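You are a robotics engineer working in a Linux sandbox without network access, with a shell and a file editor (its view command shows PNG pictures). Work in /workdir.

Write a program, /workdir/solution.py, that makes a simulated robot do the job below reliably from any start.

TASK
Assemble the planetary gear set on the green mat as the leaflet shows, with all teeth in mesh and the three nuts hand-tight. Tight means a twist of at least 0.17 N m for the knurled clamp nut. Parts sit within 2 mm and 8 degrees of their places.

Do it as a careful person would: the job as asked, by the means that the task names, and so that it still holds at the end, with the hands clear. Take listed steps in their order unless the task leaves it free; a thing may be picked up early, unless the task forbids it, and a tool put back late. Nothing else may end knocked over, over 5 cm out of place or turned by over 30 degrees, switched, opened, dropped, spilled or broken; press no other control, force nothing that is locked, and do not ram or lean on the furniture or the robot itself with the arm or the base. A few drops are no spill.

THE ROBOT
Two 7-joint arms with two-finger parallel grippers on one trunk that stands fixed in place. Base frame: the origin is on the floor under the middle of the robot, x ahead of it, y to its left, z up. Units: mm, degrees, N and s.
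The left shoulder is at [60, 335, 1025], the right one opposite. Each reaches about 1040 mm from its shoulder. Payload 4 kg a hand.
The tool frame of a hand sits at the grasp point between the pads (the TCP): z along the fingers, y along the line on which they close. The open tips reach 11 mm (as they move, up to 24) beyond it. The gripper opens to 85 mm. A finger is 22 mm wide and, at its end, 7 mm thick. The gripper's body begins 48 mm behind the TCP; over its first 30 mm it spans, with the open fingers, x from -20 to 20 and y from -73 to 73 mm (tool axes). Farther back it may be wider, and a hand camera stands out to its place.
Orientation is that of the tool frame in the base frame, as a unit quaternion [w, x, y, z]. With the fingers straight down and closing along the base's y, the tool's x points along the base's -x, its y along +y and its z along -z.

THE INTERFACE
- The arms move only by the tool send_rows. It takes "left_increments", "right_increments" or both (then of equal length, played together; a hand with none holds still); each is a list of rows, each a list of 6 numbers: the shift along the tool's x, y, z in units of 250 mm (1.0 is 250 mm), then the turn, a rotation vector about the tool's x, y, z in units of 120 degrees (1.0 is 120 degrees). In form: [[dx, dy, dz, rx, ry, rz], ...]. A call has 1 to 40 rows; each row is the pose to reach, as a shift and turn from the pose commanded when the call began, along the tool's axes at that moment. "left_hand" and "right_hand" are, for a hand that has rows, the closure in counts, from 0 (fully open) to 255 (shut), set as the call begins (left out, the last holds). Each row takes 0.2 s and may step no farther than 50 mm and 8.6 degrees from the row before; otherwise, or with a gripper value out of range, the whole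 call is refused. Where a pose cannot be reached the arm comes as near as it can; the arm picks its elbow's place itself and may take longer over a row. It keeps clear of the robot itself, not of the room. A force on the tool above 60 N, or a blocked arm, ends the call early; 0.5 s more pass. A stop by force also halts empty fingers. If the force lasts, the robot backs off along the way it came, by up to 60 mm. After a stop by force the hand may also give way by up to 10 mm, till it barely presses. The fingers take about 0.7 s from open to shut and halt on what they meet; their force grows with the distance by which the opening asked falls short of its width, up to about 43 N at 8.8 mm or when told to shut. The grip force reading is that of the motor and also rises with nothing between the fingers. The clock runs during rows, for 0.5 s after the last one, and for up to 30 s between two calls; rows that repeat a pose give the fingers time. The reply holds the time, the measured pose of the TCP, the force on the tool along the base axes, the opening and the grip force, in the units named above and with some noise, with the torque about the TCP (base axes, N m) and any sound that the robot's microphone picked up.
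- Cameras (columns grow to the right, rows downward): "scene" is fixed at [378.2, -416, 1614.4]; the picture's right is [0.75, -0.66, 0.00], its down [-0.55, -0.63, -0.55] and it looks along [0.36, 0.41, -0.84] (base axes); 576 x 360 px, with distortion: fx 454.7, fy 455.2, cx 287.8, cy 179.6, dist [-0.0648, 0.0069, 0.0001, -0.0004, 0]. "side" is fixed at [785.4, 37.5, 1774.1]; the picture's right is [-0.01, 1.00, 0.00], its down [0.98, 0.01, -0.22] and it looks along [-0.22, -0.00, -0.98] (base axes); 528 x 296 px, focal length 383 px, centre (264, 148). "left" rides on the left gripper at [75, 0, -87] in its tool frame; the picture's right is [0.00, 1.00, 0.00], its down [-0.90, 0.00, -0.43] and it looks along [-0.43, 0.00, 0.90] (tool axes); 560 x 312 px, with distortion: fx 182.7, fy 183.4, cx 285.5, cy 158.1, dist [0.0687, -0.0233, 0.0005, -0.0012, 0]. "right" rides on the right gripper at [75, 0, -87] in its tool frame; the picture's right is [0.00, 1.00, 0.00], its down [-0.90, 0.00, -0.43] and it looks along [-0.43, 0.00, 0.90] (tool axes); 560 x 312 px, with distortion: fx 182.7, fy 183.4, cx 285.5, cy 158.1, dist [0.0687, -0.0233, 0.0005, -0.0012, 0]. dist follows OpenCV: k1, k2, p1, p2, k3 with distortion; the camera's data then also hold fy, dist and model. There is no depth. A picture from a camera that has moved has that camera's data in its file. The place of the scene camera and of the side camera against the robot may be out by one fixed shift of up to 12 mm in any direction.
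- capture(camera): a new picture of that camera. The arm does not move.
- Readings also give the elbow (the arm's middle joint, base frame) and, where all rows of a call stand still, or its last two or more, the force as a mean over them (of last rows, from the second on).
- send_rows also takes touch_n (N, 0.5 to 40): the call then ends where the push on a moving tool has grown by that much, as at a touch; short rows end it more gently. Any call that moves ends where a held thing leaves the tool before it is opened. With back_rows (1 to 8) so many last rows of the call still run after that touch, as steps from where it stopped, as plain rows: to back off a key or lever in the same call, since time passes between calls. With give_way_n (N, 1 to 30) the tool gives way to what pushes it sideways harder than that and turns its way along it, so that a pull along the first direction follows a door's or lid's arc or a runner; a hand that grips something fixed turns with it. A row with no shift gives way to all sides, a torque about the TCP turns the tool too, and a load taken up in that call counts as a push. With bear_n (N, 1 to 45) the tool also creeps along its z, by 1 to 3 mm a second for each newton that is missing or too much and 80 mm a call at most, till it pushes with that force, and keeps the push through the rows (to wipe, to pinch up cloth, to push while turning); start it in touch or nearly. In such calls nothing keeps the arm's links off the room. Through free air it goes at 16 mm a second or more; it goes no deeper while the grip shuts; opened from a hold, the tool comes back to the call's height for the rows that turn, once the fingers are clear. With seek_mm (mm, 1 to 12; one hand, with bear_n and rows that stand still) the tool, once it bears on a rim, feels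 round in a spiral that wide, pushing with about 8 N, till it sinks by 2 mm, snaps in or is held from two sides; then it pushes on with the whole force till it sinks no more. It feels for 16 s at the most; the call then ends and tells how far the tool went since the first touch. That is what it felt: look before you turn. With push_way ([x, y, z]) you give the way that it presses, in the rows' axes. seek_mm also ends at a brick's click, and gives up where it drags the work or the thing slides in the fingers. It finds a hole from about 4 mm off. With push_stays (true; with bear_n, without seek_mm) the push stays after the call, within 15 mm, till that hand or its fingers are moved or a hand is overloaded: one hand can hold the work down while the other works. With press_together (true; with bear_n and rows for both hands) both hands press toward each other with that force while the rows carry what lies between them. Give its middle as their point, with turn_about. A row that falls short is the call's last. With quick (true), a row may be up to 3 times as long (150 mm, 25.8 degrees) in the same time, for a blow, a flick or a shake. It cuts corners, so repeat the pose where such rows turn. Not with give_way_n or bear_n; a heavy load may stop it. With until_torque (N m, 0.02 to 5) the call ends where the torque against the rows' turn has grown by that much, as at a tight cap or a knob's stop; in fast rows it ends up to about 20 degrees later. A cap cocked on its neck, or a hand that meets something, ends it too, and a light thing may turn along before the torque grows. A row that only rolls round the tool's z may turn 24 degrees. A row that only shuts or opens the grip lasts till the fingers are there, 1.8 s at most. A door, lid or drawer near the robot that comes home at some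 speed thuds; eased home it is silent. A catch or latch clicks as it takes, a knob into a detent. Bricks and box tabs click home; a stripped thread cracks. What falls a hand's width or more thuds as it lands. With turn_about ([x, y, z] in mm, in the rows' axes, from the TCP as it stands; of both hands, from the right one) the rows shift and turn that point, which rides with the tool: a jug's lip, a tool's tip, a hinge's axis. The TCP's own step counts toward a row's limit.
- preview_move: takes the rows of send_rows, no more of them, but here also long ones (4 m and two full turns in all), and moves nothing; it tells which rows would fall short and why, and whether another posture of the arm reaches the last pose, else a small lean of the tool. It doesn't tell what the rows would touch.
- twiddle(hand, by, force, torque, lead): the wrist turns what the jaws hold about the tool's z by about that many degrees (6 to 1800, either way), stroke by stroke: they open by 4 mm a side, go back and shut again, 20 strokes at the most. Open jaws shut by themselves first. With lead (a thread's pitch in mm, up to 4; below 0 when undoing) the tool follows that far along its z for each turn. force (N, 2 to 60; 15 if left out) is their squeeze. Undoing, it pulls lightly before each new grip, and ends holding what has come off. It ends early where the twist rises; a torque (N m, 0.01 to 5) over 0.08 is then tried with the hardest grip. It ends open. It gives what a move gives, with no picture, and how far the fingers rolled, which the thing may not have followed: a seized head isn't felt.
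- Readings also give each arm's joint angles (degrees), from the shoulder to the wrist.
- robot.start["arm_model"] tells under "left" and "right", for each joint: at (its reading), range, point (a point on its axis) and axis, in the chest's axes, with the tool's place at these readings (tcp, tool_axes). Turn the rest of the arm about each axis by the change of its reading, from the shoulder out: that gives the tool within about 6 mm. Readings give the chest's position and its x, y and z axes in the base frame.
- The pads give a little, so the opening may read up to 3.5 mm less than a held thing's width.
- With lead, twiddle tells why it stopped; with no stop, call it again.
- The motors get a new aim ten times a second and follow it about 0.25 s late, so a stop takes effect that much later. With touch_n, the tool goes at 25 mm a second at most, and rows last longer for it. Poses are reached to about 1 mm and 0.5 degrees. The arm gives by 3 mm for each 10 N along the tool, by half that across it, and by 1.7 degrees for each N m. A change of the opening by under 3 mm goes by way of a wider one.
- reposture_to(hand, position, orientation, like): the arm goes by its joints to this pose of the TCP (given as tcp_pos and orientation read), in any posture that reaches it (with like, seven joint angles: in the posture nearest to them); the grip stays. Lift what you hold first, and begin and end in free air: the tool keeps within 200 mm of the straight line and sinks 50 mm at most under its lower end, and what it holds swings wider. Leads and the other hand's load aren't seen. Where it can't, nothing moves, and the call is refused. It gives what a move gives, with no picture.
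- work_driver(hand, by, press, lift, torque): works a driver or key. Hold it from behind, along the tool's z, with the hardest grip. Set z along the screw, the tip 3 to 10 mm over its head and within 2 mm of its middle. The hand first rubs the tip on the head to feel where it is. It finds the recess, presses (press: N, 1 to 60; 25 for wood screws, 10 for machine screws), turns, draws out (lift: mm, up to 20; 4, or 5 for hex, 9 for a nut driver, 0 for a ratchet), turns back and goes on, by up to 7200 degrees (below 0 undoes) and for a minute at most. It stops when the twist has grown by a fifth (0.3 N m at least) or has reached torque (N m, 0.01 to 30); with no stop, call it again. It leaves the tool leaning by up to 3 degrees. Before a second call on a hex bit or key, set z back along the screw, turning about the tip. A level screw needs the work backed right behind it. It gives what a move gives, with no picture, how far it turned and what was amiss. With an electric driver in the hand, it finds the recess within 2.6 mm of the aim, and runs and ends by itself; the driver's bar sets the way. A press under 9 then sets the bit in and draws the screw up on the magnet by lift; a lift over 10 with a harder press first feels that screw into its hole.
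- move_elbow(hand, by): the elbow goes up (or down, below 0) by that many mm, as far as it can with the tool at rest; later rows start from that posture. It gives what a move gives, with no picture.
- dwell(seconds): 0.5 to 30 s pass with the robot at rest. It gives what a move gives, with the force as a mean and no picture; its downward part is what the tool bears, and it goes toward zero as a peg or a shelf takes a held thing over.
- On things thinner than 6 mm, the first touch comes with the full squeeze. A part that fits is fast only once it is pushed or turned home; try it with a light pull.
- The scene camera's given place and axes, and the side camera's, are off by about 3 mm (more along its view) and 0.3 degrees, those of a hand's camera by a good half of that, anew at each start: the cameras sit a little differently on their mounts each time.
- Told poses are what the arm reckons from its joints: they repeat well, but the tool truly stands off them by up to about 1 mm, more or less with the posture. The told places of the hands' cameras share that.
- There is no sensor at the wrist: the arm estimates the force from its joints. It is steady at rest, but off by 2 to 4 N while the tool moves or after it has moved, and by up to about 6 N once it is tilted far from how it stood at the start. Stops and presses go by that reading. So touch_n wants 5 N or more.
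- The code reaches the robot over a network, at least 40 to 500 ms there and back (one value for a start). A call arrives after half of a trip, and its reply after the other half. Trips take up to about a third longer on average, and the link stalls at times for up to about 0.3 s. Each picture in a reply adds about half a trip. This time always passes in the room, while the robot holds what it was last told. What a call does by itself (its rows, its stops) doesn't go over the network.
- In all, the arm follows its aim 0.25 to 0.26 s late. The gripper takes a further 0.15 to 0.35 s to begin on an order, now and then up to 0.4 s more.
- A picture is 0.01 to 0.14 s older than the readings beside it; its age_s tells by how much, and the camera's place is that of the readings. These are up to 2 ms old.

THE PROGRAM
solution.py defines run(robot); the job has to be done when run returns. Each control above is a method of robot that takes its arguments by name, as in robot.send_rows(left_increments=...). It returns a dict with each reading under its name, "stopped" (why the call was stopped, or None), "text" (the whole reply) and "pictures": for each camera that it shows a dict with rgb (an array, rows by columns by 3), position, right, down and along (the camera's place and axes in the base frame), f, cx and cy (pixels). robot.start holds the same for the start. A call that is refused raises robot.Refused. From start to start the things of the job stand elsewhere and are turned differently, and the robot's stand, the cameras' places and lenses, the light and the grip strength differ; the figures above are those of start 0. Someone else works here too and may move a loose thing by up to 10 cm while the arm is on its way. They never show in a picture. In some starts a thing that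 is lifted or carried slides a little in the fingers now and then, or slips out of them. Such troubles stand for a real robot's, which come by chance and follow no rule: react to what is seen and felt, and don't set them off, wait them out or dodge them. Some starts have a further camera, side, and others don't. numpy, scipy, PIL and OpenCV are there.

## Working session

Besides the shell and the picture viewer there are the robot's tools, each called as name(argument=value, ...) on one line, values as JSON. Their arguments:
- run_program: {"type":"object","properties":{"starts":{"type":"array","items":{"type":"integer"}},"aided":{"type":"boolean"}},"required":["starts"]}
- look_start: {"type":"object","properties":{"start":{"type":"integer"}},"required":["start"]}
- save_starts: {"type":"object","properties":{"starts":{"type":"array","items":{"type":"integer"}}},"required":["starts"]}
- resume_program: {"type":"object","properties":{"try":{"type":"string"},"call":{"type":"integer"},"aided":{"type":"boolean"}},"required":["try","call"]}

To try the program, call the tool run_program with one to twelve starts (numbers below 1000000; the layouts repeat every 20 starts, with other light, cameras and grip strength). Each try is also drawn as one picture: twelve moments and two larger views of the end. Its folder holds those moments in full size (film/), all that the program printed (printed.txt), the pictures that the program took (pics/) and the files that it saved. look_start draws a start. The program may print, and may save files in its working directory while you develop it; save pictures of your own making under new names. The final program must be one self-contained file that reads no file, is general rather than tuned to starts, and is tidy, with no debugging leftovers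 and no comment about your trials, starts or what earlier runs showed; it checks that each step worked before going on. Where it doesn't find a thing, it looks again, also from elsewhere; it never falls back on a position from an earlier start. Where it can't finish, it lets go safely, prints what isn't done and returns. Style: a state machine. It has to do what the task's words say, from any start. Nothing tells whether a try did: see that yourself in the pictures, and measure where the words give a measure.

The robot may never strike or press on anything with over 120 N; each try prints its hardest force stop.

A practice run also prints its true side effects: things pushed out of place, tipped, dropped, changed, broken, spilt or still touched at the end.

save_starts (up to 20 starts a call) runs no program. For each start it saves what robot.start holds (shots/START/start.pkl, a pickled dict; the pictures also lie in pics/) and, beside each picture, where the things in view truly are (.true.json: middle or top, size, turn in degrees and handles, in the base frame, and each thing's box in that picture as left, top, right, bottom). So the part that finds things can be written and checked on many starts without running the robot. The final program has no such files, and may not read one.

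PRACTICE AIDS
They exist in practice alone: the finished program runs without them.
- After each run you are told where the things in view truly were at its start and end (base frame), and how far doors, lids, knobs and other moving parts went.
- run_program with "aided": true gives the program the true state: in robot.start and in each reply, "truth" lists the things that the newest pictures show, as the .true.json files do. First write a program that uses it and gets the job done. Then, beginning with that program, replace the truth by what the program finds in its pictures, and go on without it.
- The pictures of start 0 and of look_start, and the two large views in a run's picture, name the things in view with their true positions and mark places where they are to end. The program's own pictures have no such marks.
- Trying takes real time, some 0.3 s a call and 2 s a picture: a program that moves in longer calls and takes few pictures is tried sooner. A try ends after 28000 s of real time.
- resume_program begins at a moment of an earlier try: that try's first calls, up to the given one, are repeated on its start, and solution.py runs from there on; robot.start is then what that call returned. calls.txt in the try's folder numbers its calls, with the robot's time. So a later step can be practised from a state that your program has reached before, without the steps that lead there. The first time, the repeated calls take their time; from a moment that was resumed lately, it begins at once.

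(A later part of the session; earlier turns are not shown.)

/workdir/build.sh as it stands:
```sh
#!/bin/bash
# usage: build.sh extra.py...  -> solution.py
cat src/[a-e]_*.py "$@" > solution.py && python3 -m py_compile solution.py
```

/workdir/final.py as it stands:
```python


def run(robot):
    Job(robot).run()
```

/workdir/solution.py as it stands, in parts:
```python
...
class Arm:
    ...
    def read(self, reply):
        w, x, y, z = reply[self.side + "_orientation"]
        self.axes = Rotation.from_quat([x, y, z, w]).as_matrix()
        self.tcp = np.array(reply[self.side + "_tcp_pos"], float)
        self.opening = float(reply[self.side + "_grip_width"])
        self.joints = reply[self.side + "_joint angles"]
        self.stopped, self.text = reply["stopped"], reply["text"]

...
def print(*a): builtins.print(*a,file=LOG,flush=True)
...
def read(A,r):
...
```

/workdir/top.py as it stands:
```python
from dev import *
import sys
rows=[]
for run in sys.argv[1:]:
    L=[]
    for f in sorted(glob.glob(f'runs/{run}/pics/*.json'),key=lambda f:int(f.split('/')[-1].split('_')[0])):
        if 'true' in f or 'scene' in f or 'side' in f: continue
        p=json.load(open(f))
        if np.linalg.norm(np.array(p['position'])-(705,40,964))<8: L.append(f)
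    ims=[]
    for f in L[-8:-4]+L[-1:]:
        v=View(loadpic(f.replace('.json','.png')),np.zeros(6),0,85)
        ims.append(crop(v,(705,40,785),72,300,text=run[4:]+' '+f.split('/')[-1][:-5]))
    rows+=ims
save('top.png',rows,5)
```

```bash
cd /workdir; cut -c1-170 runs/035_start213/log.txt
```

```text
time_s: 1308.0
left_tcp_pos: [724.9, 75.5, 833.9]
left_orientation: [0.003, -0.331, 0.944, -0.001]
left_ft_force: [0.1, 1.4, -1.5]
left_mean force: [0.12, 1.45, -1.77]
left_ft_torque: [-0.24, -0.03, 0.09]
left_grip_width: 37.8
left_finger_force: 0.0
left_joint angles: [18.7, 71.2, -13.2, 23.1, 12.7, 86.0, 117.4]
left_elbow: [439.1, 208.0, 1161.9]
right_tcp_pos: [479.8, -401.5, 959.7]
right_orientation: [-0.002, 1.0, 0.001, -0.002]
right_ft_force: [0.1, 1.0, 0.0]
right_mean force: [0.28, 1.03, 0.05]
right_ft_torque: [-0.26, -0.11, 0.06]
right_grip_width: 85.0
right_finger_force: 0.0
right_joint angles: [-31.8, 24.2, -30.9, 96.5, 13.3, 63.3, -2.8]
right_elbow: [200.1, -425.1, 1409.9]
chest position: [-0.0, -0.0, 1024.6]
chest axes: [[1.0, 0.0, 0.0], [0.0, 1.0, 0.0], [0.0, 0.0, 1.0]]
fingers rolled: 300.0
strokes: 3
open roll 0 j7 0.5 angle -5.0 Tz first 0.02 mean 0.04 [2 7 3 5 4] w 37.8 grip 0.1
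shut roll 0 j7 0.6 angle -5.0 Tz first 0.01 mean 0.00 [ 1  0  0 -1  0] w 25.0 grip 36.7
do roll 3 j7 3.2 angle -2.0 Tz first -0.04 mean -0.05 [-4 -5 -7 -6 -5] w 25.0 grip 36.4
do roll 6 j7 6.1 angle 1.0 Tz first -0.08 mean -0.09 [ -8  -9  -9  -9 -11] w 25.0 grip 36.6
do roll 9 j7 9.1 angle 4.0 Tz first 0.03 mean -0.00 [ 3 -1  0 -1 -1] w 25.0 grip 36.9
do roll 12 j7 12.0 angle 7.0 Tz first 0.08 mean 0.00 [ 8 -3  0 -1 -2] w 25.0 grip 36.8
do roll 14 j7 14.0 angle 9.0 Tz first 0.22 mean 0.15 [22 17 13 13 12] w 25.0 grip 36.3
do roll 16 j7 15.9 angle 10.0 Tz first 0.18 mean 0.05 [18 10  3 -3 -4] w 25.0 grip 36.8
do roll 18 j7 17.8 angle 11.0 Tz first 0.13 mean 0.07 [13  6  5  6  7] w 25.0 grip 36.3
do roll 20 j7 19.7 angle 11.0 Tz first 0.12 mean 0.07 [12  7  7  6  1] w 25.0 grip 36.4
do roll 22 j7 22.0 angle 11.0 Tz first -0.01 mean 0.02 [-1 -2  6  2  5] w 24.6 grip 36.7
do roll 24 j7 24.0 angle 11.0 Tz first 0.03 mean 0.01 [ 3  5  3 -5 -3] w 24.6 grip 36.6
do roll 26 j7 25.9 angle 11.0 Tz first 0.10 mean 0.02 [10  5 -2  1 -2] w 24.6 grip 36.7
do roll 28 j7 27.7 angle 12.0 Tz first 0.15 mean 0.17 [15 11 16 18 25] w 24.2 grip 36.4
do roll 30 j7 29.6 angle 14.0 Tz first 0.34 mean 0.22 [34 28 21 16 13] w 24.2 grip 36.8
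do roll 33 j7 32.5 angle 16.0 Tz first 0.25 mean 0.19 [25 14 21 16 19] w 24.2 grip 36.8
do roll 36 j7 35.2 angle 18.0 Tz first 0.31 mean 0.16 [31 16  9  8 15] w 24.6 grip 36.4
do roll 40 j7 39.3 angle 20.0 Tz first 0.49 mean 0.35 [49 34 26 34 31] w 24.6 grip 36.4
do roll 45 j7 44.1 angle 22.0 Tz first 0.54 mean 0.35 [54 34 34 27 26] w 25.0 grip 37.0
open roll 45 j7 44.6 angle 22.0 Tz first 0.11 mean 0.05 [11  5  4  1  3] w 36.7 grip 0.0
shut roll 45 j7 44.4 angle 22.0 Tz first 0.11 mean 0.13 [11  8 21 12 11] w 25.0 grip 36.9
undo roll 43 j7 42.3 angle 22.0 Tz first 0.08 mean 0.15 [ 8  8 17 19 22] w 24.6 grip 36.4
undo roll 41 j7 40.6 angle 22.0 Tz first -0.01 mean 0.10 [-1  8  9 11 21] w 24.6 grip 36.8
undo roll 39 j7 38.7 angle 22.0 Tz first 0.00 mean 0.10 [ 0 15 11 17  8] w 24.2 grip 36.9
undo roll 37 j7 36.7 angle 22.0 Tz first -0.26 mean -0.04 [-26  -5   1   4   8] w 24.2 grip 36.7
undo roll 35 j7 34.8 angle 21.0 Tz first -0.13 mean 0.06 [-13   6   8  14  13] w 24.6 grip 36.7
undo roll 33 j7 32.9 angle 19.0 Tz first -0.16 mean 0.04 [-16   2  13  15   7] w 24.6 grip 36.7
undo roll 30 j7 29.9 angle 16.0 Tz first -0.11 mean -0.01 [-11   5  -2  -2   3] w 24.6 grip 36.5
undo roll 27 j7 26.9 angle 13.0 Tz first -0.24 mean -0.12 [-24 -12 -11  -2  -9] w 24.6 grip 37.0
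undo roll 24 j7 23.9 angle 10.0 Tz first 0.01 mean 0.02 [ 1 11  1  3 -4] w 24.6 grip 37.0
undo roll 20 j7 19.9 angle 6.0 Tz first -0.06 mean -0.01 [-6 -2 -1  2  1] w 24.6 grip 36.8
undo roll 15 j7 15.3 angle 1.0 Tz first 0.03 mean 0.07 [ 3  5  8  8 10] w 24.6 grip 37.0
undo roll 10 j7 10.2 angle -5.0 Tz first 0.05 mean 0.05 [5 8 5 4 2] w 24.6 grip 36.5
END 0
```

```bash
cd /workdir && ./build.sh final.py && awk 'length>120{print FILENAME":"FNR": "length}' solution.py; wc -l solution.py; grep -n -i "open(\|truth\|start [0-9]\|trial\|debug\|pickle" solution.py; python3 - <<'E'
import re
s=open('/workdir/solution.py').read()
for n in set(re.findall(r'def (\w+)',s))|set(re.findall(r'^([A-Z_]+)\b',s,re.M))|set(re.findall(r'self\.(\w+)',s)):
    if len(re.findall(r'\b%s\b'%n,s))<2: print('unused',n)
E
sed -n '/def release/,/def recover/p' solution.py; sed -n '/^def measure/,/^def tooth_phase/p' solution.py; cp solution.py sol_036.py; cp -r src src_036
```

```text
1380 solution.py
419:        def errors(trial):
420:            rows = [trial[:3] / 2, trial[3:6] / 0.2]
421:            points = posed(outline[:, 0], trial[6:])
423:                view.remount(trial[:6])
    def release(self):
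        """The fingers can't follow the ring and the bearing into their pockets, so these are always pushed."""
        down = self.kind not in (RING, BEARING) and self.held_at()[2] < self.seat()[2] + 2.5
        self.retry = self.follow_up
        self.let_go(12 if self.kind is NUT else 7)
        return self.inspect if down and self.kind is not NUT else self.follow_up

    def tighten(self):
        """Runs the nut down, centring the hand anew after each turn or so, and snugs it with the hardest
        grip until the twist has risen twice."""
        self.use(self.left)
        arm, rises, wide, self.retry = self.arm, 0, counts(NUT.width + 12), self.search
        hold, low = np.array([0, 0, tip_length(NUT.width) - 5]), self.seat() + (NUT.tips + 5) * UP
        attitude = self.upright(low - 50 * UP, hold)
        self.travel(low + 28 * UP - axes_of(attitude) @ hold, attitude + [0, 2, 0], wide)
        for _ in range(12):
            goal = low + max(THREAD_TURNS - self.turned / 360, 0) * THREAD_PITCH * UP
            arm.go(goal - axes_of(attitude) @ hold, attitude=attitude, grip=wide, step=8)
            self.settle(goal, hold)
            seated = rises or self.turned > 360 * (THREAD_TURNS + 0.25)
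            if seated:
                arm.set_fingers(SHUT)
                self.check_grip(NUT.width)
                tight = not arm.move(attitude=attitude + [0, 0, 45], until_torque=0.3, rest=0)
                arm.set_fingers(wide)
                rises += tight
                if tight and rises > 1:
                    break
            reply = self.robot.twiddle(hand=arm.side, by=440, force=60 if seated else 15, torque=0.25,
                                       lead=THREAD_PITCH)
            arm.read(reply)
            arm.adopt()
            self.turned += abs(reply["fingers rolled"])
            rises += bool(arm.stopped) and self.turned > 360 * (THREAD_TURNS - 0.5)
        else:
            print("A clamp nut is only as tight as the fingers can turn it before they slide.")
        arm.go(arm.aim + 25 * UP, attitude=attitude + [0, 2, 0], step=8)
        return self.inspect

    def press(self):
        """Pushes the part home. If it will not go, it is taken out again."""
        self.use(self.left)
        top, yaw, self.retry = self.seat() + self.kind.height * UP, self.arm.housing[3], self.search
        points = [top + heading(yaw + a, 58.5) for a in PIN_ANGLES] if self.kind is RING else [top]
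        for _ in range(4):
            proud = [self.push(point, STRADDLE.get(self.kind, 0)) for point in points]
            if max(proud) <= FLUSH:
                return self.inspect
        self.stray = self.seat() + min(proud) * UP, UP
        return self.retrieve

    def inspect(self):
        """The part has to show in its place from several sides. The ring's teeth are read on the way."""
        arm, views, self.retry = self.arm, self.views_from(ROUND), self.search
        if not shows_at(views, self.kind, self.seat()):
            raise Trouble("it does not show in its place")
        if self.kind in (RING, BUSH, PLANET):
            pose = fit(views[-1], RING.outline, np.r_[arm.housing[:3], 0], (2, 2, 0, 0))[0]
            tooth = tooth_phase(views[-1], RING, pose) - arm.housing[3]
            self.ring_gap = wrap(tooth + 180 / RING.teeth, 360 / RING.teeth)
        self.done, self.troubles, self.turned, self.empty, self.watch = self.done + 1, 0, 0, [], (arm, views)
        return self.choose if self.done < len(STEPS) else self.finish

    def recover(self):
def measure(views, kind, foot, reach):
    """The exact pose of a part that stands within reach of foot, or None. The last view has to be
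    from straight above it."""
    for score, place in spot(views, kind, foot, reach, 0.5)[:1]:
        if kind is PIN:
            return np.r_[place, 0] if score > 0.42 else None
        yaw = find_yaw(views[-1], kind.outline, place, 120) if kind is PLATE else 0
        pose, share = fit(views[-1], kind.outline, np.r_[place, yaw], (2, 2, 0, 4 * (kind is PLATE)), (1.8, 1.3, 1))
        if kind in (PLANET, SUN):
            pose[3] = tooth_phase(views[-1], kind, pose)
        if score > 0.3 and share > 0.25:
            return pose
    return None


def tooth_phase(view, kind, pose):
```

run_program(starts=[401,402,404,407])

```text
start 401: the program ran to its end; ended at 1863 s after 753 calls; force stops 0; side effects: none; picture: runs/036_start401/film.png
truly, at the start (base frame, mm): toothed ring gear middle [620.0, 225.0, 737.0], turned -128.0 degrees; planet pin middle [645.0, -95.0, 755.0], turned 137.0 degrees; bronze planet bush middle [606.0, -184.0, 742.0], turned -132.0 degrees; planet gear middle [662.0, -198.0, 742.0], turned 89.0 degrees; planet pin middle [695.0, -95.0, 755.0], turned -13.0 degrees; bronze planet bush middle [544.0, -199.0, 742.0], turned 104.0 degrees; planet gear middle [720.0, -277.0, 742.0], turned 3.0 degrees; planet pin middle [745.0, -95.0, 755.0], turned 85.0 degrees; bronze planet bush middle [563.0, -12.0, 742.0], turned -150.0 degrees; planet gear middle [801.0, -134.0, 742.0], turned 158.0 degrees; sun gear shaft middle [568.0, 386.0, 757.0], turned 49.0 degrees; carrier top plate middle [764.0, 232.0, 739.0], turned -170.0 degrees; sun shaft bearing middle [781.0, -217.0, 736.0], turned -137.0 degrees; knurled clamp nut middle [713.0, 397.0, 743.0], turned 9.0 degrees; knurled clamp nut middle [652.0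, 359.0, 743.0], turned 34.0 degrees; knurled clamp nut middle [742.0, 347.0, 743.0], turned 21.0 degrees
truly, at the end (base frame, mm): toothed ring gear middle [705.0, 40.0, 771.0], turned -129.0 degrees; planet pin middle [689.0, 11.0, 775.0], turned 168.0 degrees; bronze planet bush middle [689.0, 70.0, 776.0], turned -163.0 degrees; planet gear middle [689.0, 70.0, 776.0], turned 107.0 degrees; planet pin middle [739.0, 40.0, 775.0], turned -13.0 degrees; bronze planet bush middle [689.0, 11.0, 776.0], turned 149.0 degrees; planet gear middle [689.0, 11.0, 776.0], turned 58.0 degrees; planet pin middle [689.0, 69.0, 775.0], turned 54.0 degrees; bronze planet bush middle [739.0, 40.0, 776.0], turned -120.0 degrees; planet gear middle [739.0, 40.0, 776.0], turned 180.0 degrees; sun gear shaft middle [706.0, 40.0, 791.0], turned 46.0 degrees; carrier top plate middle [708.0, 43.0, 798.0], turned 150.0 degrees; sun shaft bearing middle [706.0, 40.0, 808.0], turned -112.0 degrees; knurled clamp nut middle [725.0, 5.0, 808.0], turned 13.0 degrees; knurled clamp nut middle [665.0, 40.0, 808.0], turned 34.0 degrees; knurled clamp nut middle [725.0, 75.0, 808.0], turned 28.0 degrees
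A clamp nut is only as tight as the fingers can turn it before they slide.
The gear set is assembled.

start 402: the program ran to its end; ended at 2207 s after 944 calls; force stops 0; side effects: none; picture: runs/036_start402/film.png
truly, at the start (base frame, mm): toothed ring gear middle [620.0, 225.0, 737.0], turned -128.0 degrees; planet pin middle [645.0, -95.0, 755.0], turned 137.0 degrees; bronze planet bush middle [568.0, -163.0, 742.0], turned -124.0 degrees; planet gear middle [663.0, -185.0, 742.0], turned 66.0 degrees; planet pin middle [695.0, -95.0, 755.0], turned -13.0 degrees; bronze planet bush middle [586.0, -247.0, 742.0], turned 106.0 degrees; planet gear middle [665.0, -270.0, 742.0], turned -7.0 degrees; planet pin middle [745.0, -95.0, 755.0], turned 85.0 degrees; bronze planet bush middle [535.0, 42.0, 742.0], turned -139.0 degrees; planet gear middle [747.0, -176.0, 742.0], turned 125.0 degrees; sun gear shaft middle [640.0, 401.0, 757.0], turned 35.0 degrees; carrier top plate middle [770.0, 211.0, 739.0], turned -163.0 degrees; sun shaft bearing middle [789.0, -278.0, 736.0], turned 179.0 degrees; knurled clamp nut middle [597.0, 346.0, 743.0], turned 10.0 degrees; knurled clamp nut middle [704.0, 345.0, 743.0], turned -23.0 degrees; knurled clamp nut middle [904.0, 341.0, 743.0], turned 1.0 degrees
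truly, at the end (base frame, mm): toothed ring gear middle [705.0, 39.0, 771.0], turned -129.0 degrees; planet pin middle [688.0, 11.0, 775.0], turned 168.0 degrees; bronze planet bush middle [688.0, 69.0, 776.0], turned -152.0 degrees; planet gear middle [687.0, 69.0, 776.0], turned 32.0 degrees; planet pin middle [739.0, 40.0, 775.0], turned -13.0 degrees; bronze planet bush middle [689.0, 10.0, 776.0], turned 132.0 degrees; planet gear middle [689.0, 10.0, 776.0], turned -17.0 degrees; planet pin middle [688.0, 69.0, 775.0], turned 54.0 degrees; bronze planet bush middle [739.0, 40.0, 776.0], turned 166.0 degrees; planet gear middle [739.0, 41.0, 776.0], turned 152.0 degrees; sun gear shaft middle [705.0, 40.0, 791.0], turned 53.0 degrees; carrier top plate middle [707.0, 42.0, 798.0], turned 150.0 degrees; sun shaft bearing middle [705.0, 40.0, 808.0], turned -149.0 degrees; knurled clamp nut middle [725.0, 75.0, 808.0], turned 21.0 degrees; knurled clamp nut middle [725.0, 5.0, 808.0], turned -9.0 degrees; knurled clamp nut middle [665.0, 40.0, 808.0], turned 10.0 degrees
ring gear: it did not get to its place (stopped in row 9 (left hand): the held thing left the tool; the commanded pose is now the measured one)
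bush: it did not get to its place (stopped in row 11 (right hand): the held thing left the tool; the commanded pose is now the measured one)
planet gear: it did not get to its place (stopped in row 10 (right hand): the held thing left the tool; the commanded pose is now the measured one)
clamp nut: it is no longer where it was seen
The gear set is assembled.

start 404: the program ran to its end; ended at 1606 s after 701 calls; force stops 0; side effects: none; picture: runs/036_start404/film.png
truly, at the start (base frame, mm): toothed ring gear middle [620.0, 225.0, 737.0], turned -128.0 degrees; planet pin middle [645.0, -95.0, 755.0], turned 137.0 degrees; bronze planet bush middle [599.0, -39.0, 742.0], turned -129.0 degrees; planet gear middle [669.0, -173.0, 742.0], turned 80.0 degrees; planet pin middle [695.0, -95.0, 755.0], turned -13.0 degrees; bronze planet bush middle [588.0, -172.0, 742.0], turned 118.0 degrees; planet gear middle [648.0, -305.0, 742.0], turned -15.0 degrees; planet pin middle [745.0, -95.0, 755.0], turned 85.0 degrees; bronze planet bush middle [541.0, 3.0, 742.0], turned 174.0 degrees; planet gear middle [806.0, -183.0, 742.0], turned 154.0 degrees; sun gear shaft middle [585.0, 354.0, 757.0], turned 60.0 degrees; carrier top plate middle [766.0, 208.0, 739.0], turned -164.0 degrees; sun shaft bearing middle [775.0, -257.0, 736.0], turned -148.0 degrees; knurled clamp nut middle [759.0, 391.0, 743.0], turned 18.0 degrees; knurled clamp nut middle [664.0, 347.0, 743.0], turned 5.0 degrees; knurled clamp nut middle [712.0, 352.0, 743.0], turned -12.0 degrees
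truly, at the end (base frame, mm): toothed ring gear middle [705.0, 40.0, 771.0], turned -129.0 degrees; planet pin middle [688.0, 11.0, 775.0], turned 168.0 degrees; bronze planet bush middle [739.0, 40.0, 776.0], turned -99.0 degrees; planet gear middle [739.0, 40.0, 776.0], turned 59.0 degrees; planet pin middle [739.0, 40.0, 775.0], turned -13.0 degrees; bronze planet bush middle [688.0, 11.0, 776.0], turned 163.0 degrees; planet gear middle [688.0, 11.0, 776.0], turned -36.0 degrees; planet pin middle [688.0, 69.0, 775.0], turned 54.0 degrees; bronze planet bush middle [688.0, 69.0, 776.0], turned 174.0 degrees; planet gear middle [688.0, 69.0, 776.0], turned 155.0 degrees; sun gear shaft middle [705.0, 41.0, 791.0], turned 46.0 degrees; carrier top plate middle [706.0, 43.0, 798.0], turned 150.0 degrees; sun shaft bearing middle [704.0, 40.0, 808.0], turned -120.0 degrees; knurled clamp nut middle [725.0, 5.0, 808.0], turned 20.0 degrees; knurled clamp nut middle [725.0, 75.0, 808.0], turned 17.0 degrees; knurled clamp nut middle [665.0, 40.0, 808.0], turned -10.0 degrees
The gear set is assembled.

start 407: the program ran to its end; ended at 1650 s after 689 calls; force stops 0; side effects: none; picture: runs/036_start407/film.png
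truly, at the start (base frame, mm): toothed ring gear middle [620.0, 225.0, 737.0], turned -128.0 degrees; planet pin middle [645.0, -95.0, 755.0], turned 137.0 degrees; bronze planet bush middle [540.0, -148.0, 742.0], turned -86.0 degrees; planet gear middle [687.0, -193.0, 742.0], turned 86.0 degrees; planet pin middle [695.0, -95.0, 755.0], turned -13.0 degrees; bronze planet bush middle [539.0, -250.0, 742.0], turned 157.0 degrees; planet gear middle [663.0, -288.0, 742.0], turned 3.0 degrees; planet pin middle [745.0, -95.0, 755.0], turned 85.0 degrees; bronze planet bush middle [551.0, -7.0, 742.0], turned -136.0 degrees; planet gear middle [792.0, -188.0, 742.0], turned 161.0 degrees; sun gear shaft middle [572.0, 386.0, 757.0], turned 45.0 degrees; carrier top plate middle [766.0, 208.0, 739.0], turned -164.0 degrees; sun shaft bearing middle [754.0, -293.0, 736.0], turned 161.0 degrees; knurled clamp nut middle [683.0, 380.0, 743.0], turned -32.0 degrees; knurled clamp nut middle [629.0, 353.0, 743.0], turned -33.0 degrees; knurled clamp nut middle [773.0, 380.0, 743.0], turned -20.0 degrees
truly, at the end (base frame, mm): toothed ring gear middle [705.0, 40.0, 771.0], turned -129.0 degrees; planet pin middle [688.0, 11.0, 775.0], turned 168.0 degrees; planet gear middle [739.0, 40.0, 776.0], turned 108.0 degrees; planet pin middle [739.0, 40.0, 775.0], turned -13.0 degrees; planet gear middle [688.0, 12.0, 776.0], turned 58.0 degrees; planet pin middle [688.0, 69.0, 775.0], turned 55.0 degrees; planet gear middle [688.0, 69.0, 776.0], turned -179.0 degrees; sun gear shaft middle [705.0, 41.0, 791.0], turned 46.0 degrees; carrier top plate middle [706.0, 43.0, 798.0], turned 150.0 degrees; sun shaft bearing middle [704.0, 41.0, 808.0], turned -169.0 degrees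; knurled clamp nut middle [665.0, 40.0, 808.0], turned -32.0 degrees; knurled clamp nut middle [725.0, 75.0, 808.0], turned -28.0 degrees; knurled clamp nut middle [725.0, 5.0, 808.0], turned -20.0 degrees; yellow port plug middle [585.0, -410.0, 738.0], turned -90.0 degrees; bronze thrust ring middle [579.0, 479.0, 734.0], turned -36.0 degrees; yellow port plug middle [595.0, -500.0, 738.0], turned -90.0 degrees
The gear set is assembled.
```

```bash
cd /workdir && python3 top.py 036_start401 036_start402 036_start404 036_start407; for s in 401 402 404 407; do python3 - $s <<'E'
import sys
L=[l.split() for l in open(f'/workdir/runs/036_start{sys.argv[1]}/calls.txt')]
print(sys.argv[1],[round(float(b[1])-float(a[1])) for a,b in zip(L,L[1:]) if b[3]=='twiddle'])
E
done
```

```text
401 [34, 34, 34, 35, 30, 13, 13, 13, 14, 34, 34, 34, 35, 31, 13, 13, 30, 13, 13, 13, 13, 34, 35, 35, 35, 30]
402 [35, 34, 34, 34, 30, 35, 35, 35, 35, 32, 34, 35, 35, 34, 31, 14, 14]
404 [34, 34, 34, 34, 32, 35, 34, 34, 35, 31, 35, 35, 34, 34, 29]
407 [34, 35, 34, 35, 30, 34, 35, 35, 34, 31, 35, 34, 35, 34, 29]
```

View /workdir/top.png

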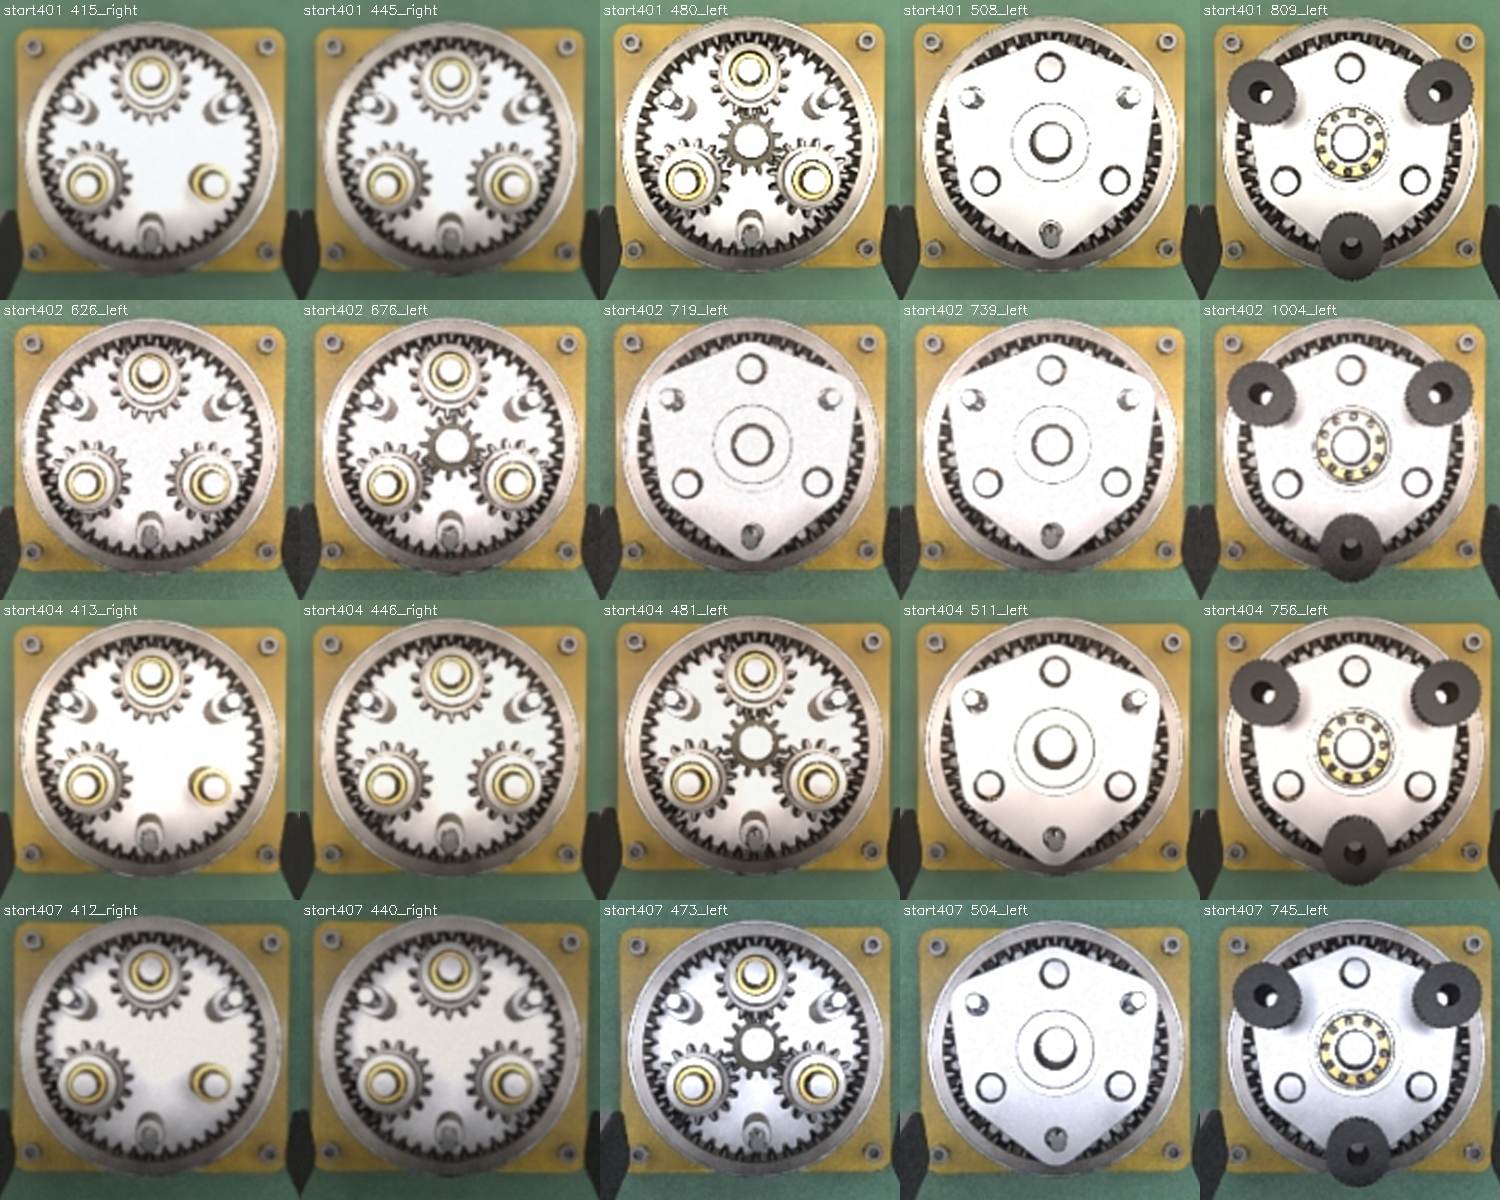

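```bash
cd /workdir && cmp solution.py sol_036.py && echo same && wc -l solution.py && cat top.py && ls | head -80
```

```text
same
1380 solution.py
from dev import *
import sys
rows=[]
for run in sys.argv[1:]:
    L=[]
    for f in sorted(glob.glob(f'runs/{run}/pics/*.json'),key=lambda f:int(f.split('/')[-1].split('_')[0])):
        if 'true' in f or 'scene' in f or 'side' in f: continue
        p=json.load(open(f))
        if np.linalg.norm(np.array(p['position'])-(705,40,964))<8: L.append(f)
    ims=[]
    for f in L[-8:-4]+L[-1:]:
        v=View(loadpic(f.replace('.json','.png')),np.zeros(6),0,85)
        ims.append(crop(v,(705,40,785),72,300,text=run[4:]+' '+f.split('/')[-1][:-5]))
    rows+=ims
save('top.png',rows,5)
__pycache__
aid.py
build.sh
cal.pkl
cal2.pkl
cal3.pkl
dd.py
dev.py
drop1.py
drop2.py
final.py
fit0.py
force.py
geo.py
inplace.pkl
kin.py
mont.py
mot.py
nuts.py
o1
o2
pics
runs
shots
sol_031.py
sol_036.py
solution.py
src
src_021
src_030
src_031
src_036
start0
t1.py
t10.py
t11.py
t12.py
t13.py
t14.py
t15.py
t16.py
t17.py
t18.py
t19.py
t2.py
t20.png
t20.py
t21.py
t22.py
t23.py
t24.py
t25.py
t26.py
t27.py
t28.py
t3.py
t4.py
t5.py
t6.py
t7.py
t8.py
t9.py
top.png
top.py
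torq.py
v
wedge.py
x1.py
x2.py
x3.py
x4.py
xlib.py
```

run_program(starts=[403,408,410,411])

```text
start 403: the program ran to its end; ended at 1658 s after 708 calls; force stops 0; side effects: none; picture: runs/037_start403/film.png
truly, at the start (base frame, mm): toothed ring gear middle [620.0, 225.0, 737.0], turned -128.0 degrees; planet pin middle [645.0, -95.0, 755.0], turned 137.0 degrees; bronze planet bush middle [584.0, -123.0, 742.0], turned -92.0 degrees; planet gear middle [659.0, -172.0, 742.0], turned 38.0 degrees; planet pin middle [695.0, -95.0, 755.0], turned -13.0 degrees; bronze planet bush middle [686.0, -229.0, 742.0], turned 163.0 degrees; planet gear middle [686.0, -306.0, 742.0], turned 1.0 degrees; planet pin middle [745.0, -95.0, 755.0], turned 85.0 degrees; bronze planet bush middle [576.0, -27.0, 742.0], turned -140.0 degrees; planet gear middle [762.0, -166.0, 742.0], turned 129.0 degrees; sun gear shaft middle [564.0, 341.0, 757.0], turned 20.0 degrees; carrier top plate middle [771.0, 197.0, 739.0], turned -168.0 degrees; sun shaft bearing middle [735.0, -230.0, 736.0], turned 176.0 degrees; knurled clamp nut middle [620.0, 386.0, 743.0], turned -28.0 degrees; knurled clamp nut middle [785.0, 298.0, 743.0], turned 9.0 degrees; knurled clamp nut middle [827.0, 358.0, 743.0], turned 30.0 degrees
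truly, at the end (base frame, mm): toothed ring gear middle [705.0, 40.0, 771.0], turned -129.0 degrees; planet pin middle [688.0, 11.0, 775.0], turned 167.0 degrees; planet gear middle [688.0, 70.0, 776.0], turned 61.0 degrees; planet pin middle [739.0, 40.0, 775.0], turned -11.0 degrees; bronze planet bush middle [688.0, 11.0, 776.0], turned -148.0 degrees; planet gear middle [688.0, 11.0, 776.0], turned 59.0 degrees; planet pin middle [689.0, 69.0, 775.0], turned 54.0 degrees; planet gear middle [739.0, 40.0, 776.0], turned 157.0 degrees; sun gear shaft middle [705.0, 40.0, 791.0], turned 15.0 degrees; carrier top plate middle [708.0, 43.0, 798.0], turned 150.0 degrees; sun shaft bearing middle [706.0, 40.0, 808.0], turned -154.0 degrees; knurled clamp nut middle [725.0, 5.0, 808.0], turned -25.0 degrees; knurled clamp nut middle [725.0, 75.0, 808.0], turned 18.0 degrees; knurled clamp nut middle [665.0, 40.0, 808.0], turned 33.0 degrees; yellow port plug middle [585.0, -410.0, 738.0], turned -90.0 degrees; bronze thrust ring middle [579.0, 479.0, 734.0], turned -36.0 degrees
bush: it is no longer where it was seen
The gear set is assembled.

start 408: the program ran to its end; ended at 1854 s after 744 calls; force stops 0; side effects: none; picture: runs/037_start408/film.png
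truly, at the start (base frame, mm): toothed ring gear middle [620.0, 225.0, 737.0], turned -128.0 degrees; planet pin middle [645.0, -95.0, 755.0], turned 137.0 degrees; bronze planet bush middle [590.0, -205.0, 742.0], turned -108.0 degrees; planet gear middle [656.0, -170.0, 742.0], turned 52.0 degrees; planet pin middle [695.0, -95.0, 755.0], turned -13.0 degrees; bronze planet bush middle [568.0, -154.0, 742.0], turned 93.0 degrees; planet gear middle [638.0, -293.0, 742.0], turned -26.0 degrees; planet pin middle [745.0, -95.0, 755.0], turned 85.0 degrees; bronze planet bush middle [596.0, -11.0, 742.0], turned -156.0 degrees; planet gear middle [792.0, -152.0, 742.0], turned 164.0 degrees; sun gear shaft middle [545.0, 351.0, 757.0], turned 43.0 degrees; carrier top plate middle [766.0, 208.0, 739.0], turned -164.0 degrees; sun shaft bearing middle [725.0, -294.0, 736.0], turned -174.0 degrees; knurled clamp nut middle [723.0, 381.0, 743.0], turned -24.0 degrees; knurled clamp nut middle [633.0, 357.0, 743.0], turned -9.0 degrees; knurled clamp nut middle [790.0, 327.0, 743.0], turned -6.0 degrees
truly, at the end (base frame, mm): toothed ring gear middle [705.0, 39.0, 771.0], turned -128.0 degrees; planet pin middle [688.0, 10.0, 775.0], turned 168.0 degrees; planet gear middle [689.0, 69.0, 776.0], turned 62.0 degrees; planet pin middle [739.0, 40.0, 775.0], turned -13.0 degrees; planet gear middle [689.0, 10.0, 776.0], turned 40.0 degrees; planet pin middle [688.0, 69.0, 775.0], turned 54.0 degrees; bronze planet bush middle [739.0, 40.0, 776.0], turned -126.0 degrees; planet gear middle [739.0, 40.0, 776.0], turned -155.0 degrees; sun gear shaft middle [705.0, 41.0, 791.0], turned 43.0 degrees; carrier top plate middle [708.0, 43.0, 798.0], turned 150.0 degrees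; sun shaft bearing middle [706.0, 41.0, 808.0], turned -145.0 degrees; knurled clamp nut middle [725.0, 5.0, 808.0], turned -23.0 degrees; knurled clamp nut middle [665.0, 40.0, 808.0], turned -8.0 degrees; knurled clamp nut middle [725.0, 75.0, 808.0], turned 9.0 degrees; yellow port plug middle [585.0, -410.0, 738.0], turned -90.0 degrees; bronze thrust ring middle [579.0, 479.0, 734.0], turned -36.0 degrees
bearing: it is no longer where it was seen
The gear set is assembled.

start 410: the program ran to its end; ended at 1990 s after 740 calls; force stops 0; side effects: none; picture: runs/037_start410/film.png
truly, at the start (base frame, mm): toothed ring gear middle [620.0, 225.0, 737.0], turned -128.0 degrees; planet pin middle [645.0, -95.0, 755.0], turned 137.0 degrees; bronze planet bush middle [593.0, -211.0, 742.0], turned -97.0 degrees; planet gear middle [673.0, -154.0, 742.0], turned 59.0 degrees; planet pin middle [695.0, -95.0, 755.0], turned -13.0 degrees; bronze planet bush middle [677.0, -323.0, 742.0], turned 105.0 degrees; planet gear middle [692.0, -242.0, 742.0], turned 36.0 degrees; planet pin middle [745.0, -95.0, 755.0], turned 85.0 degrees; bronze planet bush middle [583.0, -119.0, 742.0], turned -148.0 degrees; planet gear middle [779.0, -154.0, 742.0], turned 176.0 degrees; sun gear shaft middle [641.0, 393.0, 757.0], turned 79.0 degrees; carrier top plate middle [766.0, 208.0, 739.0], turned -164.0 degrees; sun shaft bearing middle [757.0, -233.0, 736.0], turned -160.0 degrees; knurled clamp nut middle [571.0, 340.0, 743.0], turned -4.0 degrees; knurled clamp nut middle [718.0, 359.0, 743.0], turned -19.0 degrees; knurled clamp nut middle [747.0, 303.0, 743.0], turned 4.0 degrees
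truly, at the end (base frame, mm): toothed ring gear middle [705.0, 39.0, 771.0], turned -129.0 degrees; planet pin middle [688.0, 11.0, 775.0], turned 168.0 degrees; bronze planet bush middle [688.0, 69.0, 776.0], turned -127.0 degrees; planet gear middle [740.0, 40.0, 776.0], turned 36.0 degrees; planet pin middle [739.0, 40.0, 775.0], turned -13.0 degrees; bronze planet bush middle [689.0, 11.0, 776.0], turned 151.0 degrees; planet gear middle [689.0, 11.0, 776.0], turned 11.0 degrees; planet pin middle [688.0, 69.0, 775.0], turned 54.0 degrees; bronze planet bush middle [739.0, 40.0, 776.0], turned -147.0 degrees; planet gear middle [688.0, 70.0, 776.0], turned -180.0 degrees; sun gear shaft middle [705.0, 40.0, 791.0], turned 75.0 degrees; carrier top plate middle [708.0, 43.0, 798.0], turned 150.0 degrees; sun shaft bearing middle [706.0, 40.0, 808.0], turned -135.0 degrees; knurled clamp nut middle [725.0, 5.0, 808.0], turned -4.0 degrees; knurled clamp nut middle [665.0, 40.0, 808.0], turned -18.0 degrees; knurled clamp nut middle [725.0, 75.0, 808.0], turned 13.0 degrees
top plate: it is no longer where it was seen
The gear set is assembled.

start 411: the program ran to its end; ended at 1775 s after 744 calls; force stops 0; side effects: none; picture: runs/037_start411/film.png
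truly, at the start (base frame, mm): toothed ring gear middle [620.0, 225.0, 737.0], turned -128.0 degrees; planet pin middle [645.0, -95.0, 755.0], turned 137.0 degrees; bronze planet bush middle [586.0, -182.0, 742.0], turned -118.0 degrees; planet gear middle [669.0, -175.0, 742.0], turned 21.0 degrees; planet pin middle [695.0, -95.0, 755.0], turned -13.0 degrees; bronze planet bush middle [555.0, -246.0, 742.0], turned 114.0 degrees; planet gear middle [712.0, -268.0, 742.0], turned -38.0 degrees; planet pin middle [745.0, -95.0, 755.0], turned 85.0 degrees; bronze planet bush middle [571.0, -67.0, 742.0], turned -146.0 degrees; planet gear middle [755.0, -155.0, 742.0], turned 149.0 degrees; sun gear shaft middle [577.0, 383.0, 757.0], turned 31.0 degrees; carrier top plate middle [759.0, 202.0, 739.0], turned 179.0 degrees; sun shaft bearing middle [844.0, -285.0, 736.0], turned 162.0 degrees; knurled clamp nut middle [698.0, 366.0, 743.0], turned 16.0 degrees; knurled clamp nut middle [727.0, 320.0, 743.0], turned 5.0 degrees; knurled clamp nut middle [776.0, 383.0, 743.0], turned 22.0 degrees
truly, at the end (base frame, mm): toothed ring gear middle [705.0, 40.0, 771.0], turned -129.0 degrees; planet pin middle [688.0, 11.0, 775.0], turned 167.0 degrees; bronze planet bush middle [688.0, 69.0, 776.0], turned -144.0 degrees; planet gear middle [688.0, 70.0, 776.0], turned 36.0 degrees; planet pin middle [739.0, 40.0, 775.0], turned -12.0 degrees; bronze planet bush middle [688.0, 11.0, 776.0], turned 158.0 degrees; planet gear middle [688.0, 11.0, 776.0], turned -60.0 degrees; planet pin middle [688.0, 69.0, 775.0], turned 54.0 degrees; bronze planet bush middle [739.0, 40.0, 776.0], turned -117.0 degrees; planet gear middle [739.0, 40.0, 776.0], turned -180.0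 degrees; sun gear shaft middle [705.0, 40.0, 791.0], turned 45.0 degrees; carrier top plate middle [707.0, 43.0, 798.0], turned 150.0 degrees; sun shaft bearing middle [706.0, 40.0, 808.0], turned -172.0 degrees; knurled clamp nut middle [665.0, 40.0, 808.0], turned 19.0 degrees; knurled clamp nut middle [725.0, 75.0, 808.0], turned 12.0 degrees; knurled clamp nut middle [725.0, 5.0, 808.0], turned 26.0 degrees
bush: it is no longer where it was seen
The gear set is assembled.
```

```bash
cd /workdir && python3 top.py 037_start403 037_start408 037_start410 037_start411 && for s in 403 408 410 411; do echo == $s; cat runs/037_start$s/printed.txt; done
```

```text
== 403
bush: it is no longer where it was seen
The gear set is assembled.
== 408
bearing: it is no longer where it was seen
The gear set is assembled.
== 410
top plate: it is no longer where it was seen
The gear set is assembled.
== 411
bush: it is no longer where it was seen
The gear set is assembled.
```

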